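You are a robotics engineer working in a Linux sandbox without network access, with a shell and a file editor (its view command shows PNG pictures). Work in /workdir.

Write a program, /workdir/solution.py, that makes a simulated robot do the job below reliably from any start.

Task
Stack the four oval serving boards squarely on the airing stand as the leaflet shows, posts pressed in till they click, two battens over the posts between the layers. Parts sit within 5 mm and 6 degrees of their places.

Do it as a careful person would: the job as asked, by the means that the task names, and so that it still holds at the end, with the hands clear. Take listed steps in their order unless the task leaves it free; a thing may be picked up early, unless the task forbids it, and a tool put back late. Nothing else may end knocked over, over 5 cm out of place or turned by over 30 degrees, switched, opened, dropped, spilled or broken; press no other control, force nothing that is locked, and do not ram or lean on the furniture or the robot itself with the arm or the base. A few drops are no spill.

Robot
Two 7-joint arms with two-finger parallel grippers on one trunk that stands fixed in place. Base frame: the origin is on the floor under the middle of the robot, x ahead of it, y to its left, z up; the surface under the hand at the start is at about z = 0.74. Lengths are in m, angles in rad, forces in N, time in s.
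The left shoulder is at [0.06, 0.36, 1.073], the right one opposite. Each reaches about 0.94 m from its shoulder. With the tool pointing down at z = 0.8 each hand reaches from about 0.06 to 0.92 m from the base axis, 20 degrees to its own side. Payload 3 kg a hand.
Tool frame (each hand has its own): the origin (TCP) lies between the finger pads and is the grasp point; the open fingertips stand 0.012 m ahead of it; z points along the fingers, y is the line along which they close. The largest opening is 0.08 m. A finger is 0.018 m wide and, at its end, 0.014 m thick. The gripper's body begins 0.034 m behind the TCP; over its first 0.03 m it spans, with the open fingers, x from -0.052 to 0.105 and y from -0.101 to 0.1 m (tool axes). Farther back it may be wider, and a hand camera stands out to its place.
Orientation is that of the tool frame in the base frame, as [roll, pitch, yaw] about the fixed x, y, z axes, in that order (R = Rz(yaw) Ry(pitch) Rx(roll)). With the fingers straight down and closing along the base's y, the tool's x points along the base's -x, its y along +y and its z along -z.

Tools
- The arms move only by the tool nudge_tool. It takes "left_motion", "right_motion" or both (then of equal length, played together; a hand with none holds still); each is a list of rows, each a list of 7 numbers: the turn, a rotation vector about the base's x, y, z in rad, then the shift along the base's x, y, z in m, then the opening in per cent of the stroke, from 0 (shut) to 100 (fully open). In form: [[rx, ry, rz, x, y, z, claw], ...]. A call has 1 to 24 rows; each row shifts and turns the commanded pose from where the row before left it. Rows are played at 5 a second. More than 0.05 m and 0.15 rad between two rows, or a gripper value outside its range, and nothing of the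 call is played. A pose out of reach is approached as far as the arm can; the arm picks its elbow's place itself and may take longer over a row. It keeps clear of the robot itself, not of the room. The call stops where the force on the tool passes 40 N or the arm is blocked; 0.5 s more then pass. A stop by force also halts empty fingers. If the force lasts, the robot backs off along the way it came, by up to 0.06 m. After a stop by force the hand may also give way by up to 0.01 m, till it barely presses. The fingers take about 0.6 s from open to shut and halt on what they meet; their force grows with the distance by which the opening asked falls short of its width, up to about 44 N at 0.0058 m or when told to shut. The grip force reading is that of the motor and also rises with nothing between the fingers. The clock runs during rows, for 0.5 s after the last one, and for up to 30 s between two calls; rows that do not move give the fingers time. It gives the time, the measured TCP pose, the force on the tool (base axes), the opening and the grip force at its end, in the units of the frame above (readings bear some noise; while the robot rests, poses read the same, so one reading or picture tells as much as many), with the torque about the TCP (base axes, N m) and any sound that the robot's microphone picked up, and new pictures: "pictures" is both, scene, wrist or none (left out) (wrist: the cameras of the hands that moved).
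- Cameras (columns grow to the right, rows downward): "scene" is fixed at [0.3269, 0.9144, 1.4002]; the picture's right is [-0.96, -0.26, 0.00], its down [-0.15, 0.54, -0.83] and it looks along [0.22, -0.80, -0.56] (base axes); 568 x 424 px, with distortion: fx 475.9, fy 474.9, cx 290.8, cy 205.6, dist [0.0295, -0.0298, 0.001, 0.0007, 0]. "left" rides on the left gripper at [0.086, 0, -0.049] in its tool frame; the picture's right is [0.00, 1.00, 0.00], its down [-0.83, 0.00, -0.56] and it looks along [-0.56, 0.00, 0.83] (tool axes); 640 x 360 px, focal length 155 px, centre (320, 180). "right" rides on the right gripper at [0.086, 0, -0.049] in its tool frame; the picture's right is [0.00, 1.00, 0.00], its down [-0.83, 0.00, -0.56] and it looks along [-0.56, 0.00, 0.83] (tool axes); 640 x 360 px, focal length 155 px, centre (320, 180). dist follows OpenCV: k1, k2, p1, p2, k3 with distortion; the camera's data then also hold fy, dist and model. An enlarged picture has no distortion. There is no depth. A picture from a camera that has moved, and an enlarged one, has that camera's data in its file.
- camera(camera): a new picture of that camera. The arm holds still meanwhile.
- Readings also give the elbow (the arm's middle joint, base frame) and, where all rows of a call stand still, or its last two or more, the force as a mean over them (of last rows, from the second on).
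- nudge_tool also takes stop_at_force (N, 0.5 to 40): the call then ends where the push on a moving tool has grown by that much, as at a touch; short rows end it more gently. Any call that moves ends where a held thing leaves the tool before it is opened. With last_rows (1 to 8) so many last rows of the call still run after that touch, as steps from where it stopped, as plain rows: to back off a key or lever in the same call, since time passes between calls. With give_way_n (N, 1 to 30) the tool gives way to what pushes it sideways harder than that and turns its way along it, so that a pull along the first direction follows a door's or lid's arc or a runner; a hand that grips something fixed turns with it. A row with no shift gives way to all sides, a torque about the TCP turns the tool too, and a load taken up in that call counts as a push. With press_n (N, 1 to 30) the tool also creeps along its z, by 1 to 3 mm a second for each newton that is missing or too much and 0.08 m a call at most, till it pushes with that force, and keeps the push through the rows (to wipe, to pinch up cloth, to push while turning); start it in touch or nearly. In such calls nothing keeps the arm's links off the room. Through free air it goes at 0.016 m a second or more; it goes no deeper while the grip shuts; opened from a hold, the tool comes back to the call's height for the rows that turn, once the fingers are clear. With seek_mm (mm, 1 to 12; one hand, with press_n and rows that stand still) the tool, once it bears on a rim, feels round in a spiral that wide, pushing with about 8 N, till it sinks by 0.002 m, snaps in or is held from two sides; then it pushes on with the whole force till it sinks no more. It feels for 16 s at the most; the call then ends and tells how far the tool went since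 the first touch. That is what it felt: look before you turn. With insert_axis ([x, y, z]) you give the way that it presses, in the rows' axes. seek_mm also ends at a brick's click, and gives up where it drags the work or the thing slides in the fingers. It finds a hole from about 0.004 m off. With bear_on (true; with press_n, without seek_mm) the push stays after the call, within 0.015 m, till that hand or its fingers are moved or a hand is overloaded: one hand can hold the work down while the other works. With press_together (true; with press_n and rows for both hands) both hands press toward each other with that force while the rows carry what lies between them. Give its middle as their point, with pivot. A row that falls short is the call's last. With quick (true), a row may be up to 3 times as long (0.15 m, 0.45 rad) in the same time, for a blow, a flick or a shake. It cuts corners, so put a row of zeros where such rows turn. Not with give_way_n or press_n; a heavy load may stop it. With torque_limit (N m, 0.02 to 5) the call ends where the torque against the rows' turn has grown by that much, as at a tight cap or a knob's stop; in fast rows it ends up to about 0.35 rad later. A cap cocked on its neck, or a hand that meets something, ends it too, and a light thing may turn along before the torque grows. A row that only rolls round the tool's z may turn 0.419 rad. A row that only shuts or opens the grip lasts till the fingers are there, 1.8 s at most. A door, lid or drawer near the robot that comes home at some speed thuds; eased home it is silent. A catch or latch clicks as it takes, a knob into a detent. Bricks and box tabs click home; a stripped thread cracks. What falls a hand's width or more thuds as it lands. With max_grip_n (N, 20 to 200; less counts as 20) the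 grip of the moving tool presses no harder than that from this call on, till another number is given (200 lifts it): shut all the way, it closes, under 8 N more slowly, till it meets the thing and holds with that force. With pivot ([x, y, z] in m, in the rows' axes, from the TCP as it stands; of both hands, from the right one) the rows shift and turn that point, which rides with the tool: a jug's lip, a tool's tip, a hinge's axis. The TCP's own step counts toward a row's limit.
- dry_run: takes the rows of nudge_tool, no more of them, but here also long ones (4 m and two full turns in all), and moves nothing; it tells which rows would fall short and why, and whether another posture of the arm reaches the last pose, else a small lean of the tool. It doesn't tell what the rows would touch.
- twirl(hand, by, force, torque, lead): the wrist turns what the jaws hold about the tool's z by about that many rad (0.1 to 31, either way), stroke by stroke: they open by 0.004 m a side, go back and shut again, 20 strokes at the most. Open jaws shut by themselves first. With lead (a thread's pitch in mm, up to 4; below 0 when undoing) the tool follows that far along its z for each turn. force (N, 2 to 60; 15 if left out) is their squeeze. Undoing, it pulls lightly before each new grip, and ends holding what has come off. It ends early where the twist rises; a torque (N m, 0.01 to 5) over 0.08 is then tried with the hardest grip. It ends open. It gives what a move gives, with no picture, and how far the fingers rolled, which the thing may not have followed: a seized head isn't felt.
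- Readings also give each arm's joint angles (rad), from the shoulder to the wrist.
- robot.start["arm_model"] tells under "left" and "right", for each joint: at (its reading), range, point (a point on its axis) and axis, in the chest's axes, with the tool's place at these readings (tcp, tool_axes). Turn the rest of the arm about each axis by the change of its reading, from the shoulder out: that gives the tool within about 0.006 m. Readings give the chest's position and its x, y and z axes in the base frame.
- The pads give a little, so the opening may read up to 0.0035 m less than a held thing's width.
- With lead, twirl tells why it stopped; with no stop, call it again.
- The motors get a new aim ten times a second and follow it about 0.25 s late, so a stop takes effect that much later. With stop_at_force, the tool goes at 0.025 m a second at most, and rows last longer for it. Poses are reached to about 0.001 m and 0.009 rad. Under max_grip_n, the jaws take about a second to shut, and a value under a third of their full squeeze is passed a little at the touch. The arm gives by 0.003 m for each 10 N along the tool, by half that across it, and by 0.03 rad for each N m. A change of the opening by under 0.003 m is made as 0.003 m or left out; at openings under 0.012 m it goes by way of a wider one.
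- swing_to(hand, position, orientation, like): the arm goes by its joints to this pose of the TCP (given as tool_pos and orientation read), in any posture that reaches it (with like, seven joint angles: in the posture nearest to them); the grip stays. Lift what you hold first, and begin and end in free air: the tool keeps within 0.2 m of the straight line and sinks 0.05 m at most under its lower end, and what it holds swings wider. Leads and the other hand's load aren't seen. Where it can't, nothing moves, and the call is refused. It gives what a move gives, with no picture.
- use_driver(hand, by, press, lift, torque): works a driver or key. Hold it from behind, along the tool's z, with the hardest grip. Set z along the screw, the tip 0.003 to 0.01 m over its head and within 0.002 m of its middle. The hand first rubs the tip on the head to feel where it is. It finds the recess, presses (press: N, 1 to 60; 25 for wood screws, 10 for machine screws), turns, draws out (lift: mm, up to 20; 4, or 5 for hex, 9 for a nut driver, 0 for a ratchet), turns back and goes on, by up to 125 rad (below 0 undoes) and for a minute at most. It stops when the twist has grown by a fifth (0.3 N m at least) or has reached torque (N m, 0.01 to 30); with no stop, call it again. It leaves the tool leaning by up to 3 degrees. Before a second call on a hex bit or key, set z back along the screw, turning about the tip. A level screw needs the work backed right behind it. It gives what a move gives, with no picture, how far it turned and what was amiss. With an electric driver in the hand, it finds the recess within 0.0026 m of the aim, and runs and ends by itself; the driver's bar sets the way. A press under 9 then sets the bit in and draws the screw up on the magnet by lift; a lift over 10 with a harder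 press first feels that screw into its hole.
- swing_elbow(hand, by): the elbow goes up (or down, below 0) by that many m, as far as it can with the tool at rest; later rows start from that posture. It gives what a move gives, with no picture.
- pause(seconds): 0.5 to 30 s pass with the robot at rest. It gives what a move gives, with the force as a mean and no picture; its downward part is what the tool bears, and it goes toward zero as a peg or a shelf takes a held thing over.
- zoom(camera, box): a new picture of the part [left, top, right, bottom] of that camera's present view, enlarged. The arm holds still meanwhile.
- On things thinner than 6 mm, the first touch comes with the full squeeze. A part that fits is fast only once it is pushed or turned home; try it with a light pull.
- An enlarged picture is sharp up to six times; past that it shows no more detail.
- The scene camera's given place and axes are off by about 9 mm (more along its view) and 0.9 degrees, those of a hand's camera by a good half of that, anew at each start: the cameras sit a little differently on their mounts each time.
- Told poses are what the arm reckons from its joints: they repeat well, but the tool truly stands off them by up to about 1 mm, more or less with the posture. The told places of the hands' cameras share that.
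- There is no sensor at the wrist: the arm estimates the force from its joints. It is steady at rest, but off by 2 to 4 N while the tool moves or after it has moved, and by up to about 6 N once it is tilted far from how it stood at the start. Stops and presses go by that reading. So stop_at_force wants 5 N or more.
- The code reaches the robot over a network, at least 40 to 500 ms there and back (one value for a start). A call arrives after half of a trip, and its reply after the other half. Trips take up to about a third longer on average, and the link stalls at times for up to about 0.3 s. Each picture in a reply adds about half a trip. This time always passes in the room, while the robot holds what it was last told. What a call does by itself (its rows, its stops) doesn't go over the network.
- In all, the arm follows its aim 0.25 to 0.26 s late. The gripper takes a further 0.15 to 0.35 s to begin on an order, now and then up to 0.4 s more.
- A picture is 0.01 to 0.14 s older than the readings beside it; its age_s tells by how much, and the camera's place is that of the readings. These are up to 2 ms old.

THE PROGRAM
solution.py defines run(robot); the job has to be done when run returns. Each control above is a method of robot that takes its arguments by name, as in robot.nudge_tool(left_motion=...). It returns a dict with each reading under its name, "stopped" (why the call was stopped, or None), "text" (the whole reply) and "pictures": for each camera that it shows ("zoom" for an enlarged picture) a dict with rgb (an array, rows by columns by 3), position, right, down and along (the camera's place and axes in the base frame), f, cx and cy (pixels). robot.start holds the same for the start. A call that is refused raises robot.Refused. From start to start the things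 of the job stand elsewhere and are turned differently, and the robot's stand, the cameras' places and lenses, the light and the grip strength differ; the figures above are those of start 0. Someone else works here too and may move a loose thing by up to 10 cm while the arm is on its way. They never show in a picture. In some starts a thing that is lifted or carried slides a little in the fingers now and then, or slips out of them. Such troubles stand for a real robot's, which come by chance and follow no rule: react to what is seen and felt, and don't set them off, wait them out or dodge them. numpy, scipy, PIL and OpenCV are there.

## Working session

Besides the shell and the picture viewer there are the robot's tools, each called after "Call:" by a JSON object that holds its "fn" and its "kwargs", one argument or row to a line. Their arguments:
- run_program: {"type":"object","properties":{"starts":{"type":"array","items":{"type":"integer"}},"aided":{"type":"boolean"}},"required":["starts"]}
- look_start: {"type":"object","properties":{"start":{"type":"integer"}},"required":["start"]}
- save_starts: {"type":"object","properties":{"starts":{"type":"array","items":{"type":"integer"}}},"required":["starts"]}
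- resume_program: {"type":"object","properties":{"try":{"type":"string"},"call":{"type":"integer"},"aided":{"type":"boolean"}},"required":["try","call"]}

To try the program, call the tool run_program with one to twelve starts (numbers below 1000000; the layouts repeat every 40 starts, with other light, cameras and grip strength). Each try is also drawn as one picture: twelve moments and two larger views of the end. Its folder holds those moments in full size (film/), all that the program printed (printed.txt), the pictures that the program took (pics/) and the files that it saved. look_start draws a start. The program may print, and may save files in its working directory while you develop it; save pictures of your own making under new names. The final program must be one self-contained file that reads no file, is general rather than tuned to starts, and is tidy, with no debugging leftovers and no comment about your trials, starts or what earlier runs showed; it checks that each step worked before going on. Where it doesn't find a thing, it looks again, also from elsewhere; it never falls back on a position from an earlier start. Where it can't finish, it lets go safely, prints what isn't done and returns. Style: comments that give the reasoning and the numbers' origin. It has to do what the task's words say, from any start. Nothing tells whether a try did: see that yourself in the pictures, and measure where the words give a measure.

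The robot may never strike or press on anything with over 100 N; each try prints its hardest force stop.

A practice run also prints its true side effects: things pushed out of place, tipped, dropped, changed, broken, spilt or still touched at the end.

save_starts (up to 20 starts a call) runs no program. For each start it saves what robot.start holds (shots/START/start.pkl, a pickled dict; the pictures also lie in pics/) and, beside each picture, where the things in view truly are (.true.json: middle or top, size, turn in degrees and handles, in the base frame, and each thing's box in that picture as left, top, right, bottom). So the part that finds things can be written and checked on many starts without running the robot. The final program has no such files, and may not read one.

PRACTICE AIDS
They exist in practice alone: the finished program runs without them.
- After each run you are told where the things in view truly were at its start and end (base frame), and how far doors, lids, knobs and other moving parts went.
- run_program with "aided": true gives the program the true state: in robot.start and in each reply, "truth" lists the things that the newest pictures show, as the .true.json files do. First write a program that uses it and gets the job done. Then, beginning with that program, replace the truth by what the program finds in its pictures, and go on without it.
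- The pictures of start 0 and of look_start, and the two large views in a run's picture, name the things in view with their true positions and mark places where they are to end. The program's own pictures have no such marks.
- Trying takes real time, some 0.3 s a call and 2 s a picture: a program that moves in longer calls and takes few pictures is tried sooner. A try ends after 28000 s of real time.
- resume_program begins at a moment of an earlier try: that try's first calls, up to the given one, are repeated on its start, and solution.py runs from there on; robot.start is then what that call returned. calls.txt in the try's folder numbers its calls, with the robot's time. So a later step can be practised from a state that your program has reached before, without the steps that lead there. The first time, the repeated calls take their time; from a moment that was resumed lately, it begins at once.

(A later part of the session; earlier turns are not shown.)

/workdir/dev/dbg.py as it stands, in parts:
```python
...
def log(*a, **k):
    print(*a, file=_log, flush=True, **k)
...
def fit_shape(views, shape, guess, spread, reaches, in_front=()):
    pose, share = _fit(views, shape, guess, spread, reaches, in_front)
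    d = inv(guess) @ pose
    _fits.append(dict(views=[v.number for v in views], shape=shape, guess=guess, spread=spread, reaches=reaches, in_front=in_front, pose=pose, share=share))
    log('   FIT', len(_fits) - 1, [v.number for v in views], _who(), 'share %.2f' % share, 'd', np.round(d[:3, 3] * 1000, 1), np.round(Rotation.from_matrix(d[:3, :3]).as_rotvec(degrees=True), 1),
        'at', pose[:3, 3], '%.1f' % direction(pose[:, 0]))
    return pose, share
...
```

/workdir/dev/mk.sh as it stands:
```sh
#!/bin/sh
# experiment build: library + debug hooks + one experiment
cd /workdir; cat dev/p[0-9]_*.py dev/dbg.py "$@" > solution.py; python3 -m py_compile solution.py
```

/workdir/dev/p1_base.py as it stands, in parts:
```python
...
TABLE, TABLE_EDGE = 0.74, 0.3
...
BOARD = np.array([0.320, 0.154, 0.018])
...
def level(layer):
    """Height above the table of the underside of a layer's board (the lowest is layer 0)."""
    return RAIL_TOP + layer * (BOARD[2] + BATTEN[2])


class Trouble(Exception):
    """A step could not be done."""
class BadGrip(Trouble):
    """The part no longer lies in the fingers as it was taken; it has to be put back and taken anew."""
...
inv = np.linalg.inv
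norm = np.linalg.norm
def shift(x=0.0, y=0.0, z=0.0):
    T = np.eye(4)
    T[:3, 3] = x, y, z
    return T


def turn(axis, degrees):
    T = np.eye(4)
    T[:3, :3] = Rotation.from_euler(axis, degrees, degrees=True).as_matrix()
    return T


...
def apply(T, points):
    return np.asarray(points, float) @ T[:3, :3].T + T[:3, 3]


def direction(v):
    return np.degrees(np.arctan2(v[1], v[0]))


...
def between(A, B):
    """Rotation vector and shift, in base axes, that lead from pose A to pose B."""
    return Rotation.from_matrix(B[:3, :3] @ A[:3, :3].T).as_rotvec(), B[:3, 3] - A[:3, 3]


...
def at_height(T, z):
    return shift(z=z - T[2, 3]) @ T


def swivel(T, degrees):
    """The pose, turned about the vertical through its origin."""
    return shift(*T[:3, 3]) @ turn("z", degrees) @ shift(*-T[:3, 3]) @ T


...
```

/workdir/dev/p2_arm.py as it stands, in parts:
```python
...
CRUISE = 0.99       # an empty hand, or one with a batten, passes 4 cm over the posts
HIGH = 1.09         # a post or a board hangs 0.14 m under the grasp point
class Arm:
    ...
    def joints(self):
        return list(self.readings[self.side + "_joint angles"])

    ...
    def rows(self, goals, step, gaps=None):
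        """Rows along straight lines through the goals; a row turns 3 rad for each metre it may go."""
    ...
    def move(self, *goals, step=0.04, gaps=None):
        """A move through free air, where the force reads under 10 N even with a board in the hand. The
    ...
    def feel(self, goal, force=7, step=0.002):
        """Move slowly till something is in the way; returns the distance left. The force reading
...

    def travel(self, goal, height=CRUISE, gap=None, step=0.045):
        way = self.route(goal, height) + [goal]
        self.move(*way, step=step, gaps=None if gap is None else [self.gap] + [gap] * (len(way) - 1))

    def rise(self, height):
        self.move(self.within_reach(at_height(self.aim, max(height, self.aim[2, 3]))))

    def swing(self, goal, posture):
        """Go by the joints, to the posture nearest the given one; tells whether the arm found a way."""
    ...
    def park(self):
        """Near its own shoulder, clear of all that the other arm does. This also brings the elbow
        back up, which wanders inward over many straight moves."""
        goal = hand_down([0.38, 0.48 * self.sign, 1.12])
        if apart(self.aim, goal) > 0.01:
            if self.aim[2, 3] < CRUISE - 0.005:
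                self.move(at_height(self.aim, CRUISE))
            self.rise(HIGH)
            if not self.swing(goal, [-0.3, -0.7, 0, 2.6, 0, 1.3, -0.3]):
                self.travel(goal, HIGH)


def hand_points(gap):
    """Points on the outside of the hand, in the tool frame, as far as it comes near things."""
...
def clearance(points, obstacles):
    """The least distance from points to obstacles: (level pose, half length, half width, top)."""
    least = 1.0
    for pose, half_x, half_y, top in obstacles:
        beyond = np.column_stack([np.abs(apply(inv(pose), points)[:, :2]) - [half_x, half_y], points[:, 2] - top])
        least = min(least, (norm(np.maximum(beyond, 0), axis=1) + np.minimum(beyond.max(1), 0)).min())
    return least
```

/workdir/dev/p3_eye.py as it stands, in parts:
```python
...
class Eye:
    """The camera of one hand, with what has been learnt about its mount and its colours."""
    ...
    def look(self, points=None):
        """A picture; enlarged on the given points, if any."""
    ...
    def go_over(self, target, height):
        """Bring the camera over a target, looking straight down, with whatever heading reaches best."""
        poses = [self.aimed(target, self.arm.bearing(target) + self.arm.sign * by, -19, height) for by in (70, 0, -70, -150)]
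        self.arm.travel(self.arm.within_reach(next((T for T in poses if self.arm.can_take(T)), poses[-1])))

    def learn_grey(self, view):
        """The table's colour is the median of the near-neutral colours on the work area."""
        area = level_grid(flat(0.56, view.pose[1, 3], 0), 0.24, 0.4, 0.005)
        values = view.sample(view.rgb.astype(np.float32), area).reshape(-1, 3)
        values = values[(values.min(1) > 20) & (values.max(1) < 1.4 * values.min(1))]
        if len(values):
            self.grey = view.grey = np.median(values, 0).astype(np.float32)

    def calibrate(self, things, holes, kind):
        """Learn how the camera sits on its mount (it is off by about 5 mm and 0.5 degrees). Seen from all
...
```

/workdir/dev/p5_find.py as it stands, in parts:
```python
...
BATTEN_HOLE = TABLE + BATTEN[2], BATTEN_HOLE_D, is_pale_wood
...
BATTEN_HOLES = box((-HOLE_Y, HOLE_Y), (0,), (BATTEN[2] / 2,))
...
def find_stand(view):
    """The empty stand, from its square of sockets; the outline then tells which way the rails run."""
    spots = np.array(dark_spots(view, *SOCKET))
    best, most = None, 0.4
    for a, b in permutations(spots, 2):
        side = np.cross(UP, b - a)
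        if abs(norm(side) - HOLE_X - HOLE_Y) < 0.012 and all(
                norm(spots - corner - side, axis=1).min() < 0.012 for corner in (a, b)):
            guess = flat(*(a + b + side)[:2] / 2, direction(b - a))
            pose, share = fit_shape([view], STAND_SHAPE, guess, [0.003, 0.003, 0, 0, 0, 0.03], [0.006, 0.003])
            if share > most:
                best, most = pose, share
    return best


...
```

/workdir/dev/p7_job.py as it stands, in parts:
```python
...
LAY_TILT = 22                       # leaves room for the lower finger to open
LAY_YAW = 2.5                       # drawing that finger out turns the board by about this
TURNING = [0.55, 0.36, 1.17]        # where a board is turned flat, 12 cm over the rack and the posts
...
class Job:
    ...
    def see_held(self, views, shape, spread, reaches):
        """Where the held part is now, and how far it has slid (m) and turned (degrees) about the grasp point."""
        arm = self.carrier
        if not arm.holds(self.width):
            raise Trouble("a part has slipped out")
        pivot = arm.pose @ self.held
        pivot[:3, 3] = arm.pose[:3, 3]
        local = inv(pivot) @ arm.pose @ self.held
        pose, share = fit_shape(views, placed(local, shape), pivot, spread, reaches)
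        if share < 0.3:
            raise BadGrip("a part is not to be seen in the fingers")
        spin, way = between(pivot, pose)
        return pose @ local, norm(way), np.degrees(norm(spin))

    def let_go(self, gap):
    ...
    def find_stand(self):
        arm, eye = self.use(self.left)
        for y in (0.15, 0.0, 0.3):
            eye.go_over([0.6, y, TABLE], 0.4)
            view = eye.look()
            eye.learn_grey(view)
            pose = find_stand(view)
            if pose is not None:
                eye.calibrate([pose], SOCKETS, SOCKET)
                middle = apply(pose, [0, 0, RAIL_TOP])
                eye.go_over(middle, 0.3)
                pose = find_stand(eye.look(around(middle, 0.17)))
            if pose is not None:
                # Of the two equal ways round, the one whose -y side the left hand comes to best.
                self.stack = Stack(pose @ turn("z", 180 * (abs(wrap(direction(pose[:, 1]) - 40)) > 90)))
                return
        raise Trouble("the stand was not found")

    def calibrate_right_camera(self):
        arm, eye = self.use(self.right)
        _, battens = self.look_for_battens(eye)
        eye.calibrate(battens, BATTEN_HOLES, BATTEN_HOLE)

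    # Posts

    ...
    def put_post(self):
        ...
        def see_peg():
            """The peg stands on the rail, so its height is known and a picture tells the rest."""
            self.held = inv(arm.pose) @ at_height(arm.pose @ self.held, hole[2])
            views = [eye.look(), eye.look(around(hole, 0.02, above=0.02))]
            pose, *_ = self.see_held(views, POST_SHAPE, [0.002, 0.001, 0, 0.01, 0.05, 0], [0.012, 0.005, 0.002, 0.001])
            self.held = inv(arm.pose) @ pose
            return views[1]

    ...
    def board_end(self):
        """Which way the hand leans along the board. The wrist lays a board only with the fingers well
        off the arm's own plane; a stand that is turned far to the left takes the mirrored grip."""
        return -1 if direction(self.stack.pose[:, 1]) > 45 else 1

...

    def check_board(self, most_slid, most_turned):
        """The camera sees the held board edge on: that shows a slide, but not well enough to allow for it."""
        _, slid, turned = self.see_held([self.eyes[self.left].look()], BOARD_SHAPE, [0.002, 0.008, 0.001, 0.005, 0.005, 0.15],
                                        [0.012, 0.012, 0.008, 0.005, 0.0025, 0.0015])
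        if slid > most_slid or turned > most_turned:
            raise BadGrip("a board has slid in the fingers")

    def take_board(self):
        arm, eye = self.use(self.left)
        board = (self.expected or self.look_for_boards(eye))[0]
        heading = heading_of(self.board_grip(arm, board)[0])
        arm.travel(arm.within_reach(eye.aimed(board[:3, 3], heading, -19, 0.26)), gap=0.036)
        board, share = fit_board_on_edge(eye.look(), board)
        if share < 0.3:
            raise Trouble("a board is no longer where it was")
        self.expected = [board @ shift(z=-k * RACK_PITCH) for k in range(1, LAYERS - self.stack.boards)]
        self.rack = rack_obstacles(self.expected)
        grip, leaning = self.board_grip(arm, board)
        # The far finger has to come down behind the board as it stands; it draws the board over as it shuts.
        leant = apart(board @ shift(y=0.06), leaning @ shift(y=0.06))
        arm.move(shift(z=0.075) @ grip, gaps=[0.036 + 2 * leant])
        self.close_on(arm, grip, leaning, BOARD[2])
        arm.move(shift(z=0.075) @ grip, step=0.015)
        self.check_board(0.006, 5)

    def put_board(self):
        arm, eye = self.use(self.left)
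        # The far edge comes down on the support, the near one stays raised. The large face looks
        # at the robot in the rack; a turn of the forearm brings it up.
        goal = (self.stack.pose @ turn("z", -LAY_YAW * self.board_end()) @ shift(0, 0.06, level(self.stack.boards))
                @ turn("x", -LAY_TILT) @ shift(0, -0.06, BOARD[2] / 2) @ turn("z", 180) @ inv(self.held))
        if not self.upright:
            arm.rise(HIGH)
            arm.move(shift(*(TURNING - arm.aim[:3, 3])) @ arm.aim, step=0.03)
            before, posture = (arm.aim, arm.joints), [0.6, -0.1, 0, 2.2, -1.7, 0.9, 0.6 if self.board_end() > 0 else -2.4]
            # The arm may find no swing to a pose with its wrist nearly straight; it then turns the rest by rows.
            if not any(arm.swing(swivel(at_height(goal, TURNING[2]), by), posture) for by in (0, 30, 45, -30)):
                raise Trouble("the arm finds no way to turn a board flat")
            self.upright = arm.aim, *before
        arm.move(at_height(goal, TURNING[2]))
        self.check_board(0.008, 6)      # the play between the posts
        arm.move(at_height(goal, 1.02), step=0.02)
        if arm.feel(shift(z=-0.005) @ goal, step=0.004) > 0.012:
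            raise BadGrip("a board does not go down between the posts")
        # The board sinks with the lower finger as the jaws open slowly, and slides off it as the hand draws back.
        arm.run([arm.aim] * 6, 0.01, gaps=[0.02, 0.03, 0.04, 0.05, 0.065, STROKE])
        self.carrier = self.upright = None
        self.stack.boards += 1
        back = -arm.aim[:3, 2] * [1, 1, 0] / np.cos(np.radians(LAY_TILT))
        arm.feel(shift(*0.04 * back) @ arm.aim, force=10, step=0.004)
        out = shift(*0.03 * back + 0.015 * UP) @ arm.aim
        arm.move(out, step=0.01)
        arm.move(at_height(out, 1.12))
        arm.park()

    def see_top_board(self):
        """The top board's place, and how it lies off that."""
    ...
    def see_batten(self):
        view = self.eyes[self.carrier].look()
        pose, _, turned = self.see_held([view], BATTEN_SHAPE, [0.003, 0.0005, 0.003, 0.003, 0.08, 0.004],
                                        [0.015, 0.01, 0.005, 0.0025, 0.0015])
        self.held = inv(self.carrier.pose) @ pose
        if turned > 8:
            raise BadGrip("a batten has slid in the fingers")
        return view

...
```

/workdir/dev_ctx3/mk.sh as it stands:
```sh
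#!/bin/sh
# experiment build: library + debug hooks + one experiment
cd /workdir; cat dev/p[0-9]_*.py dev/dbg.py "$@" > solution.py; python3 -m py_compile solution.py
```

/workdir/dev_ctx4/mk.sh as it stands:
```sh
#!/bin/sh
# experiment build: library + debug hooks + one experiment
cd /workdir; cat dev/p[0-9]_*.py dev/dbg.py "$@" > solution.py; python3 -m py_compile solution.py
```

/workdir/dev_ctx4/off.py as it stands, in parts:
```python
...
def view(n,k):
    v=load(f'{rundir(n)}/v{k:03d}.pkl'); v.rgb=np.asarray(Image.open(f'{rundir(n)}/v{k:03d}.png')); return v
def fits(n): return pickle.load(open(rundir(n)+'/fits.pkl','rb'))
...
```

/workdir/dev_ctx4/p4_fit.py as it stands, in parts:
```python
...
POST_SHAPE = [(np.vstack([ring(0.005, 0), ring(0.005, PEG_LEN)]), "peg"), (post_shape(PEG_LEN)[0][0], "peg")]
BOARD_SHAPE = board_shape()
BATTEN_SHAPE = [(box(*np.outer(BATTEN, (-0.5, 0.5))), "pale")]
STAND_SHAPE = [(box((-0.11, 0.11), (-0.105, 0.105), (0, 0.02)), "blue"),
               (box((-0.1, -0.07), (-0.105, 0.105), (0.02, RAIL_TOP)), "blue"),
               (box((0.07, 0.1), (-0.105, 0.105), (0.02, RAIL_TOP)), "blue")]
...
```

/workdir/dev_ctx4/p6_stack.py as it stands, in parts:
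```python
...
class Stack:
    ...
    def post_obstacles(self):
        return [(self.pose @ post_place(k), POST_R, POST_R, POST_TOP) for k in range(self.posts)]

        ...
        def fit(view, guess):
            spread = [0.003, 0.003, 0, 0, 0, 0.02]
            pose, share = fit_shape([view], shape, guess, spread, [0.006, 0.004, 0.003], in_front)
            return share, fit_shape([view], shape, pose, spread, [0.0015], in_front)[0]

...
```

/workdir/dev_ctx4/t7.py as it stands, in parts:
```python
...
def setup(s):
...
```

View /tmp/a.png

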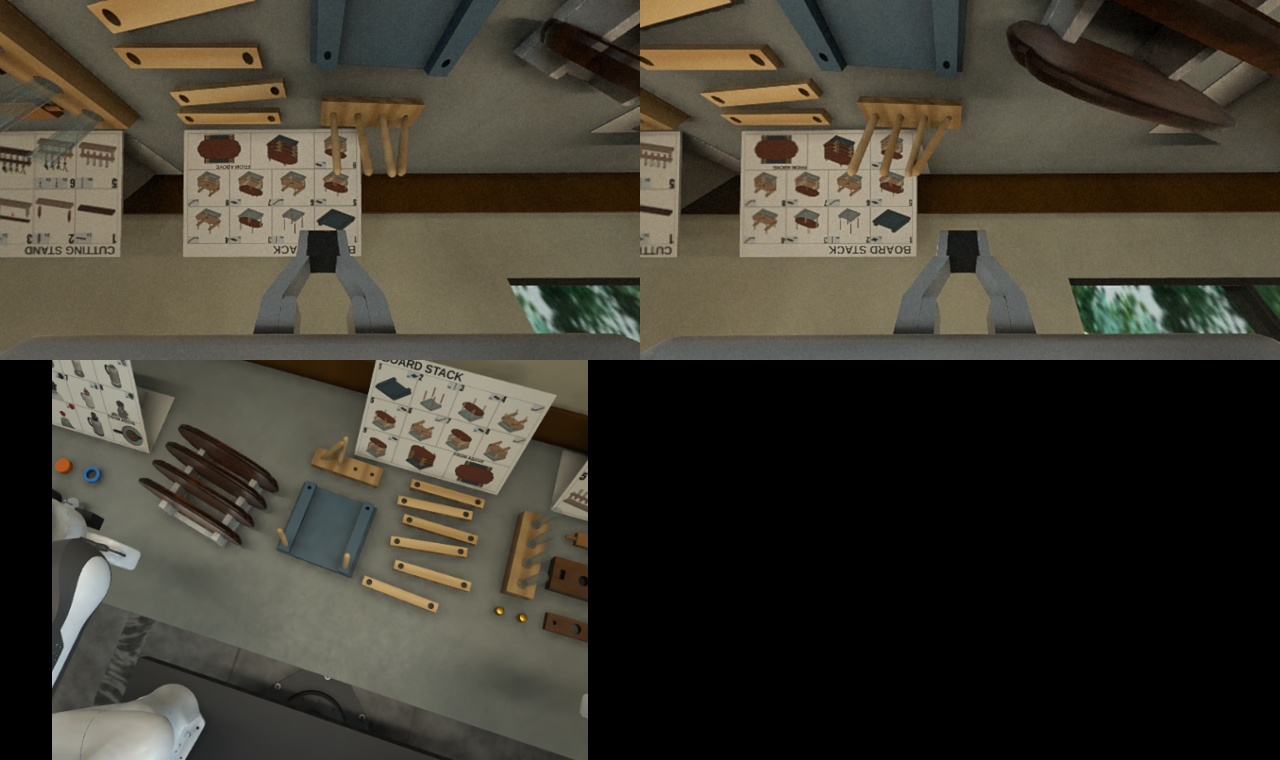

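```bash
cd /workdir; grep -E "STEP|trav" runs/021_start5/log.txt | grep -o "STEP.*\|^[0-9.]* \| q \[[^]]*\]" | tr -d '\n' | sed 's/STEP/\nSTEP/g' | cut -c1-420 | head -6; echo; for s in 3 6 7 9 12 13 15 28 33 2; do python3 - <<E
import re
m=0
for l in open('/workdir/runs/021_start$s/log.txt'):
    q=re.search(r' q (\[[^]]*\])',l)
    if q:
        q=eval(q.group(1))
        if abs(q[2])>m: m=abs(q[2]); w=l[:40]
print($s,m,w,end=' | ')
E
done; echo; grep -h MOUNT runs/021_*/log.txt | cut -c65- | tr '\n' ' '; echo; grep "check_board\|on_edge" runs/021_start3/log.txt | grep FIT | tail -7 | cut -c1-170;  grep "check_board\|on_edge" runs/021_start6/log.txt | grep FIT | head -6 | cut -c1-170; grep -B12 -m1 TROUBLE runs/021_start7/log.txt | cut -c1-150 | grep -v LOOK
```

```text
STEP finding the stand5.9  q [0.2, 0.3, 0.0, 1.7, 0.3, 1.3, 1.0]8.4  q [0.3, 0.1, 0.1, 2.1, -0.0, 0.9, 1.4]11.8  q [1.2, 0.2, -0.4, 2.1, -0.5, 1.1, 2.1]16.0  q [1.0, -0.7, -0.9, 2.9, -1.2, 0.4, 0.8]19.0  q [1.9, -0.2, -1.5, 2.3, -0.3, 0.8, 0.2]23.2  q [2.2, -0.6, -1.7, 2.1, -0.7, 1.1, -0.9]26.1  q [1.8, -1.0, -1.6, 2.1, -0.5, 1.1, -1.4]32.5  q [2.4, -0.4, -2.1, 1.9, -0.1, 1.2, 1.2]
STEP post 136.3  q [2.7, -0.5, -2.0, 1.9, -1.0, 0.8, 1.1]39.3  q [2.0, -0.4, -1.8, 2.2, -0.8, 0.6, 0.8]42.4  q [2.7, -0.9, -2.1, 1.5, -1.0, 0.9, 0.5]53.7  q [1.3, -0.8, -0.9, 2.5, -0.8, 1.0, 0.6]56.2  q [1.5, -0.5, -1.3, 2.6, -0.9, 0.6, 0.7]
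STEP post 279.3  q [2.8, -0.9, -2.2, 1.4, -0.9, 0.9, 0.5]90.9  q [2.0, -0.6, -1.3, 2.2, -0.8, 1.0, 0.5]93.4  q [2.3, -0.6, -1.7, 2.3, -0.9, 0.7, 0.6]
STEP post 3119.0  q [2.9, -1.0, -2.2, 1.3, -1.0, 1.0, 0.4]129.9  q [1.9, -0.6, -1.5, 2.0, -0.8, 1.0, 0.5]132.5  q [2.1, -0.7, -1.9, 2.1, -1.0, 0.8, 0.6]
STEP post 4157.6  q [2.8, -1.3, -1.7, 1.2, -1.4, 1.3, 0.5]167.1  q [2.9, -1.3, -1.6, 1.2, -1.5, 1.4, 0.5]169.4  q [2.9, -1.3, -1.6, 1.2, -1.4, 1.4, 0.5]171.8  q [2.9, -1.3, -1.6, 1.2, -1.4, 1.4, 0.5]174.1  q [2.9, -1.3, -1.6, 1.2, -1.4, 1.4, 0.5]176.4  q [2.9, -1.3, -1.6, 1.2, -1.4, 1.4, 0.5]178.7  q [2.9, -1.3, -1.6, 1.2, -1.4, 1.4, 0.5]

3 1.9 198.1 r 13 move<travel<calibrate p [0.41 | 6 1.7 187.6 r 13 move<travel<calibrate p [0.56 | 7 1.7 243.1 r 6 move<travel<calibrate p [0.481 | 9 1.7 193.0 r 13 move<travel<calibrate p [0.57 | 12 2.2 201.2 r 13 move<travel<calibrate p [0.40 | 13 1.0 213.7 r 6 move<travel<calibrate p [0.615 | 15 1.6 191.4 r 6 move<travel<calibrate p [0.566 | 28 0.9 174.8 r 6 move<travel<calibrate p [0.582 | 33 0.8 26.0 l 24 move<travel<go_over p [0.6956, | 2 1.8 195.4 r 6 move<travel<calibrate p [0.555 | 
, 4, 4, 4, 4, 4] , 4, 4, 4, 4, 4] , 7, 6, 6, 8, 5] , 4, 4, 4, 4, 4] 0, 9, 8, 8, 6, 5] , 4, 4, 4, 3, 3] 1, 11, 7, 7, 7, 6] , 4, 4, 4, 4, 4] 0, 8, 8, 8, 10, 8] , 4, 4, 4, 3, 3] , 5, 7, 8, 7, 5] , 4, 4, 4, 4, 4]  43 [8, 7, 7, 7, 8, 6] , 4, 4, 4]  55 [10, 10, 8, 8, 11, 8] , 4, 4, 4, 4, 4] , 4, 4, 4, 4, 4]  49 [9, 9, 8, 8, 8, 7]  4, 4, 4, 4, 4] , 4, 4, 4, 3, 3] , 8, 6, 6, 6, 4] , 4, 4, 4, 4, 4] , 7, 8, 8, 8, 6] 
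   FIT 127 [83] fit_board_on_edge<take_board<add share 0.66 d [ -5.8  -0.  -10. ] [-0.4 -1.1  0. ] at [0.8566 0.5134 0.832 ] -87.1
   FIT 128 [84] see_held<check_board<take_board share 0.96 d [ 0.5 -1.4  0.2] [-0.1 -0.2  5.8] at [0.844  0.4851 0.9645] -87.8
   FIT 129 [87] fit_board_on_edge<take_board<add share 0.64 d [-7.4 -0.  -9. ] [-1.1 -1.1 -0. ] at [0.8555 0.503  0.832 ] -87.1
   FIT 130 [88] see_held<check_board<take_board share 0.97 d [ 0.3 -2.1  0.6] [0.  0.1 7.5] at [0.8443 0.4753 0.9643] -87.7
   FIT 131 [91] fit_board_on_edge<take_board<add share 0.63 d [ 1.4 -0.  -9.7] [-1.  -1.2 -0. ] at [0.8568 0.4882 0.832 ] -87.2
   FIT 132 [92] see_held<check_board<take_board share 0.91 d [-0.2 -1.4  0.7] [0.  0.  2.7] at [0.8513 0.4608 0.9659] -87.0
   FIT 133 [93] see_held<check_board<put_board share 0.67 d [-0.3 -1.5  0.3] [0.1 0.  3.5] at [0.551  0.1138 1.17  ] 96.1
   FIT 37 [36] fit_board_on_edge<take_board<add share 0.74 d [1.9 0.  1. ] [-0.1  0.5  0. ] at [0.5006 0.5054 0.832 ] -103.5
   FIT 38 [37] see_held<check_board<take_board share 0.84 d [-1.4 -3.4 -0.5] [-0.  -0.2  3. ] at [0.4953 0.4799 0.9634] -103.8
   FIT 39 [38] see_held<check_board<put_board share 0.65 d [-0.7 -4.   0.3] [-0.  -0.1  3.7] at [0.5673 0.1954 1.168 ] 94.7
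   FIT 40 [41] fit_board_on_edge<take_board<add share 0.69 d [6.8 0.  2.4] [-0.   0.4  0. ] at [0.5011 0.501  0.832 ] -103.6
   FIT 41 [42] see_held<check_board<take_board share 0.80 d [-2.1 -2.  -0. ] [-0.   0.  -0.3] at [0.4954 0.4765 0.9653] -103.5
   FIT 42 [43] see_held<check_board<put_board share 0.63 d [-1.3 -3.9 -0. ] [-0.1  0.1  1.5] at [0.5675 0.1957 1.169 ] 92.6
12.8 l 6 move<travel<calibrate p [0.5147, -0.0781, 1.0044] F [-2.3, 0.0, -0.1] op 0.08 q [0.8, 0.4, 0.1, 1.7, -0.6, 1.2, 2.1] 
17.1 l 13 move<travel<calibrate p [0.4782, 0.1217, 1.0047] F [-1.3, -1.1, 1.2] op 0.08 q [0.8, -0.2, -0.4, 2.7, -0.4, 0.1, 0.3] 
20.1 l 6 move<travel<calibrate p [0.5911, 0.0583, 1.0054] F [-1.0, 0.2, 0.6] op 0.08 q [1.0, 0.2, -0.5, 2.0, 0.2, 0.9, -0.1] 
24.6 l 13 move<travel<calibrate p [0.6186, 0.049, 0.9977] F [-1.3, -0.3, -0.4] op 0.08 q [0.8, 0.4, -0.3, 1.8, 0.1, 1.0, -1.5] 
27.5 l 6 move<travel<calibrate p [0.6696, 0.1932, 1.0048] F [-0.2, -1.1, 0.9] op 0.08 q [0.4, 0.4, -0.3, 1.7, 0.7, 1.3, -2.1] 
   MOUNT [-4.2912  1.404  18.5812 -2.9682  8.5073  7.2138] 0 [4, 4, 4, 4, 4, 4]
TROUBLE the left camera sees too few holes to be calibrated on calibrate<find_stand
```

```bash
cd /workdir; cat > dev/t9.py <<'E'
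import re,glob,sys,numpy as np
np.set_printoptions(precision=1,suppress=True,linewidth=200)
def d(l):
    m=re.search(r' d \[([^]]*)\] \[([^]]*)\]',l); return np.array(m.group(1).split()+m.group(2).split(),float)
for f in sorted(glob.glob('runs/%s_*/log.txt'%sys.argv[1])):
    last=None; o=[]
    for l in open(f):
        if 'FIT' in l and 'check_board<put' in l: last=d(l)
        if re.search(r'FIT \d+ \[\d+\] see_top_board',l) and last is not None:
            t=d(l); o.append('(%.0f %.0f %.1f > %.0f %.0f %.1f)'%(*last[[0,1,5]],*t[[0,1,5]])); last=None
    print(f[14:-8],*o, 'pushes',sum('feel<push' in l and ' 12 p' in l for l in open(f)))
E
python3 dev/t9.py 021; grep -m10 "find_stand" runs/021_start7/log.txt | grep FIT | cut -c1-140; python3 - <<'E'
import re,glob
for f in sorted(glob.glob('/workdir/runs/021_*/log.txt')):
    by={}
    for l in open(f):
        m=re.search(r'FIT \d+ \[(\d+)\] find_stand.*share ([\d.]+).* (-?[\d.]+)$',l)
        if m: by.setdefault(m.group(1),{}).setdefault(round(float(m.group(3))%180/10),[]).append(float(m.group(2)))
    print(f[-12:-8],[{k:max(x) for k,x in v.items()} for v in by.values()])
E
```

```text
11 pushes 0
12 (1 -2 1.0 > -2 -4 0.5) (1 -2 0.4 > -0 -1 0.2) (1 -2 0.6 > 1 1 -0.2) (0 -1 0.4 > 3 -2 1.1) pushes 3
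13 (1 -3 1.4 > 0 -1 0.6) (1 -2 -0.2 > 3 0 1.3) (1 -3 2.1 > -0 -0 0.6) (0 -2 1.6 > -1 -0 0.3) pushes 1
15 (-0 -1 -0.7 > -2 3 0.0) (1 -1 -0.9 > -2 2 -0.5) (-0 1 -1.0 > -1 1 -0.5) (0 0 -1.0 > -0 1 -0.2) pushes 3
2 (0 -2 2.2 > -2 0 0.8) (0 -2 1.6 > -1 -0 1.0) (1 -1 2.9 > -2 1 1.8) (1 -1 2.1 > -1 -0 1.0) pushes 2
28 (1 -2 -0.1 > -5 -5 -1.9) (2 -2 -0.0 > -6 -4 -2.6) (1 -2 -0.3 > -5 -3 -2.5) (1 -1 0.7 > -5 -3 -1.5) pushes 8
3 (1 -2 2.1 > -3 2 -0.9) (1 -2 0.9 > -2 5 -1.3) (0 -0 1.0 > -2 0 -0.9) (-0 -2 3.5 > -3 4 1.1) pushes 8
33 (-0 -0 0.4 > 2 -2 -1.0) (-1 -0 -0.2 > 3 -0 -1.2) (-0 -0 0.1 > 3 -2 -0.5) (0 1 0.3 > 1 -0 -0.4) pushes 5
5 pushes 0
6 (-1 -4 1.5 > 4 1 0.9) (-1 -3 1.7 > 3 3 1.1) (0 -2 0.6 > 2 1 0.7) (1 -1 0.2 > -1 -2 -0.2) pushes 4
7 (-3 -1 0.3 > 5 -0 -0.5) (-2 -1 0.4 > 2 5 -1.4) (-2 -1 1.2 > 3 2 0.0) (-3 -0 -0.2 > 4 2 -1.0) pushes 8
9 (0 -1 0.3 > 1 -1 -0.8) (-0 -1 0.6 > 1 1 -0.6) (2 -1 2.0 > -3 4 -1.2) (0 0 0.2 > 2 -1 -0.6) pushes 3
   FIT 0 [1] find_stand<find_stand share 0.58 d [ 0.4 -0.9  0. ] [0.  0.  0.4] at [0.6161 0.0442 0.74  ] -4.7
   FIT 1 [1] find_stand<find_stand share 0.54 d [ 4.4 -1.7  0. ] [ 0.  0. -0.] at [0.611  0.0395 0.74  ] -94.8
   FIT 2 [1] find_stand<find_stand share 0.39 d [-4. -1.  0.] [ 0.   0.  -0.1] at [0.6171 0.039  0.74  ] 85.1
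   FIT 3 [1] find_stand<find_stand share 0.59 d [-0.7 -2.4  0. ] [ 0.  0. -0.] at [0.6161 0.0441 0.74  ] 175.3
rt11 [{18: 0.38, 9: 0.57}, {18: 0.34, 9: 0.68}]
rt12 [{16: 0.26, 7: 0.68}, {16: 0.27, 7: 0.77}]
rt13 [{0: 0.36, 9: 0.64}, {9: 0.72, 0: 0.32}]
rt15 [{3: 0.3, 12: 0.5}, {12: 0.81, 3: 0.41}]
art2 [{16: 0.33, 7: 0.64}, {16: 0.25, 7: 0.64}]
rt28 [{2: 0.8, 11: 0.34}, {11: 0.34, 2: 0.73}]
art3 [{0: 0.23, 9: 0.63}, {1: 0.41, 10: 0.72}]
rt33 [{8: 0.9, 17: 0.31}, {17: 0.35, 8: 0.73}]
art5 [{1: 0.38, 10: 0.66}, {1: 0.4, 10: 0.76}]
art6 [{0: 0.33, 9: 0.51}, {9: 0.71, 0: 0.38}]
art7 [{18: 0.59, 9: 0.54}, {18: 0.55, 9: 0.58, 8: 0.55}, {18: 0.37, 9: 0.96}]
art9 [{18: 0.32, 9: 0.65}, {18: 0.3, 9: 0.85}]
```

```bash
cd /workdir; python3 - <<'E'
import sys; sys.argv=['x']
exec(open('/workdir/dev/t7.py').read())
for s in (3,28):
    job,C,grip,held,goal,boards=setup(s); job.stack.posts=4
    for dx in (-.008,0,.008):
        o=[]
        for dl in (-12,-8,-4,0,4,8,12):
            piv=held.copy(); piv[:3,3]=0
            h=piv@shift(x=dx)@turn('z',dl)@inv(piv)@held
            g=goal@held@inv(h)
            o.append(min(clearance(apply(shift(z=z)@g,hand_points(.08)),job.stack.post_obstacles()) for z in np.arange(0,.15,.01))*1000)
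        print(s,dx,np.round(o,1))
import re
for run in sorted(glob.glob('runs/021_*')):
    rn='21.'+run.split('start')[1]; F=fits(rn); o={}
    for f in F[:4]:
        v=view(rn,f['views'][0]); e=Eye.__new__(Eye); e.learn_grey(v)
        p,sh=fit_shape([v],STAND_SHAPE,f['guess'],[.003,.003,.006,0,0,.03],[.008,.005,.003])
        k=round(direction(p[:,0])%180/10); o[k]=max(o.get(k,(0,)),(round(sh,2),round(1000*(p[2,3]-TABLE))))
    print(rn,o,end=' ')
E
```

```text
3 -0.008 [27.9 27.1 25.2 22.3 19.4 16.7 14. ]
3 0 [20.  23.7 21.6 20.1 18.6 16.1 14. ]
3 0.008 [12.1 15.7 20.  16.6 15.  14.4 12.3]
28 -0.008 [15.6 15.8 18.  18.8 14.7 11.2  7.6]
28 0 [16.8 19.3 20.3 22.2 22.7 19.2 13.8]
28 0.008 [17.5 20.1 23.  25.3 27.1 27.1 21.2]
21.11 {18: (np.float64(0.35), 1), 9: (np.float64(0.71), -2)} 21.12 {16: (np.float64(0.42), -6), 7: (np.float64(0.86), -4)} 21.13 {0: (np.float64(0.5), -6), 9: (np.float64(0.74), -4)} 21.15 {3: (np.float64(0.31), -8), 12: (np.float64(0.9), -9)} 21.2 {16: (np.float64(0.41), -5), 7: (np.float64(0.8), -4)} 21.28 {2: (np.float64(0.89), -2), 11: (np.float64(0.33), -4)} 21.3 {0: (np.float64(0.43), -7), 9: (np.float64(0.8), -6)} 21.33 {8: (np.float64(0.9), 1), 17: (np.float64(0.26), -2)} 21.5 {1: (np.float64(0.35), -4), 10: (np.float64(0.67), -1)} 21.6 {0: (np.float64(0.31), 2), 9: (np.float64(0.8), 4)} 21.7 {18: (np.float64(0.57), 1), 8: (np.float64(0.78), 14)} 21.9 {18: (np.float64(0.38), -1), 9: (np.float64(0.69), -1)} 
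```

```bash
cd /workdir; python3 - <<'E'
p='/workdir/dev/p5_find.py'; s=open(p).read()
s=s.replace('''    """The empty stand, from its square of sockets; the outline then tells which way the rails run."""''',
'''    """The empty stand, from its square of sockets; the outline then tells which way the rails run.
    Its height is left free in that fit, for the camera may not be calibrated yet."""''')
s=s.replace('''guess, [0.003, 0.003, 0, 0, 0, 0.03], [0.006, 0.003])
            if share > most:
                best, most = pose, share''','''guess, [0.003, 0.003, 0.006, 0, 0, 0.03], [0.008, 0.005, 0.003])
            if share > most:
                best, most = at_height(pose, TABLE), share''')
open(p,'w').write(s)

p='/workdir/dev/p7_job.py'; s=open(p).read()
s=s.replace('''        """Where the held part is now, and how far it has slid (m) and turned (degrees) about the grasp point."""''',
'''        """Measure the held part's place anew; tells how far it has slid (m) and turned (degrees) in the fingers."""''')
s=s.replace('''        spin, way = between(pivot, pose)
        return pose @ local, norm(way), np.degrees(norm(spin))
''','''        self.held = inv(arm.pose) @ pose @ local
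        spin, way = between(pivot, pose)
        return norm(way), np.degrees(norm(spin))
''')
s=s.replace('''            pose, *_ = self.see_held(views, POST_SHAPE, [0.002, 0.001, 0, 0.01, 0.05, 0], [0.012, 0.005, 0.002, 0.001])
            self.held = inv(arm.pose) @ pose
''','''            self.see_held(views, POST_SHAPE, [0.002, 0.001, 0, 0.01, 0.05, 0], [0.012, 0.005, 0.002, 0.001])
''')
s=s.replace('''        pose, _, turned = self.see_held([view], BATTEN_SHAPE, [0.003, 0.0005, 0.003, 0.003, 0.08, 0.004],
                                        [0.015, 0.01, 0.005, 0.0025, 0.0015])
        self.held = inv(self.carrier.pose) @ pose
''','''        _, turned = self.see_held([view], BATTEN_SHAPE, [0.003, 0.0005, 0.003, 0.003, 0.08, 0.004],
                                  [0.015, 0.01, 0.005, 0.0025, 0.0015])
''')
i=s.index('    def check_board('); j=s.index('    def take_board(')
s=s[:i]+'''    def see_board(self):
        """The hand clears the posts as long as the board has not slid by more than 10 mm or 10 degrees."""
        slid, turned = self.see_held([self.eyes[self.left].look()], BOARD_SHAPE, [0.002, 0.008, 0.0003, 0.002, 0.002, 0.15],
                                     [0.012, 0.012, 0.008, 0.005, 0.0025, 0.0015])
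        if slid > 0.01 or turned > 10:
            raise BadGrip("a board has slid in the fingers")

'''+s[j:]
s=s.replace("        self.check_board(0.006, 5)\n","        self.see_board()\n")
i=s.index('        # The far edge comes down on the support'); j=s.index('        # The board sinks with the lower finger')
s=s[:i]+'''        # The far edge comes down on the support, the near one stays raised. The large face looks
        # at the robot in the rack; a turn of the forearm brings it up.
        tilted = (self.stack.pose @ turn("z", -LAY_YAW * self.board_end()) @ shift(0, 0.06, level(self.stack.boards))
                  @ turn("x", -LAY_TILT) @ shift(0, -0.06, BOARD[2] / 2) @ turn("z", 180))
        over = at_height(tilted @ inv(self.held), TURNING[2])
        if not self.upright:
            arm.rise(HIGH)
            arm.move(shift(*(TURNING - arm.aim[:3, 3])) @ arm.aim, step=0.03)
            before, posture = (arm.aim, arm.joints), [0.6, -0.1, 0, 2.2, -1.7, 0.9, 0.6 if self.board_end() > 0 else -2.4]
            # The arm may find no swing to a pose with its wrist nearly straight; it then turns the rest by rows.
            if not any(arm.swing(swivel(over, by), posture) for by in (0, 30, 45, -30)):
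                raise Trouble("the arm finds no way to turn a board flat")
            self.upright = arm.aim, *before
        arm.move(over)
        self.see_board()
        goal = tilted @ inv(self.held)
        arm.move(at_height(goal, 1.02), step=0.02)
        if arm.feel(shift(z=-0.005) @ goal, step=0.004) > 0.012:
            raise BadGrip("a board does not go down between the posts")
'''+s[j:]
s=s.replace('''                eye.go_over(middle, 0.3)
''','''                arm.park()
                eye.go_over(middle, 0.3)
''')
s=s.replace('''        eye.calibrate(battens, BATTEN_HOLES, BATTEN_HOLE)
''','''        eye.calibrate(battens, BATTEN_HOLES, BATTEN_HOLE)
        arm.park()
''')
open(p,'w').write(s)

p='/workdir/dev/p2_arm.py'; s=open(p).read()
s=s.replace('''    def travel(self, goal, height=CRUISE, gap=None, step=0.045):
''','''    def travel(self, goal, height=CRUISE, gap=None, step=0.045):
        if abs(self.joints[2]) > 1.5:       # the shoulder's joints wind up against each other over many moves
            self.park()
''')
open(p,'w').write(s)
E
grep -n "def calibrate_right" -A6 dev/p7_job.py; sh dev/mk.sh
```

```text
118:    def calibrate_right_camera(self):
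119-        arm, eye = self.use(self.right)
120-        _, battens = self.look_for_battens(eye)
121-        eye.calibrate(battens, BATTEN_HOLES, BATTEN_HOLE)
122-        arm.park()
123-
124-    # Posts
```

```bash
cd /workdir; sed -i 's/                self.travel(goal, HIGH)/                self.move(*self.route(goal, HIGH))/' dev/p2_arm.py; grep -n "def park" -A12 dev/p2_arm.py | tail -5; sh dev/mk.sh
```

```text
177-            if not self.swing(goal, [-0.3, -0.7, 0, 2.6, 0, 1.3, -0.3]):
178-                self.move(*self.route(goal, HIGH))
179-
180-
181-def hand_points(gap):
```

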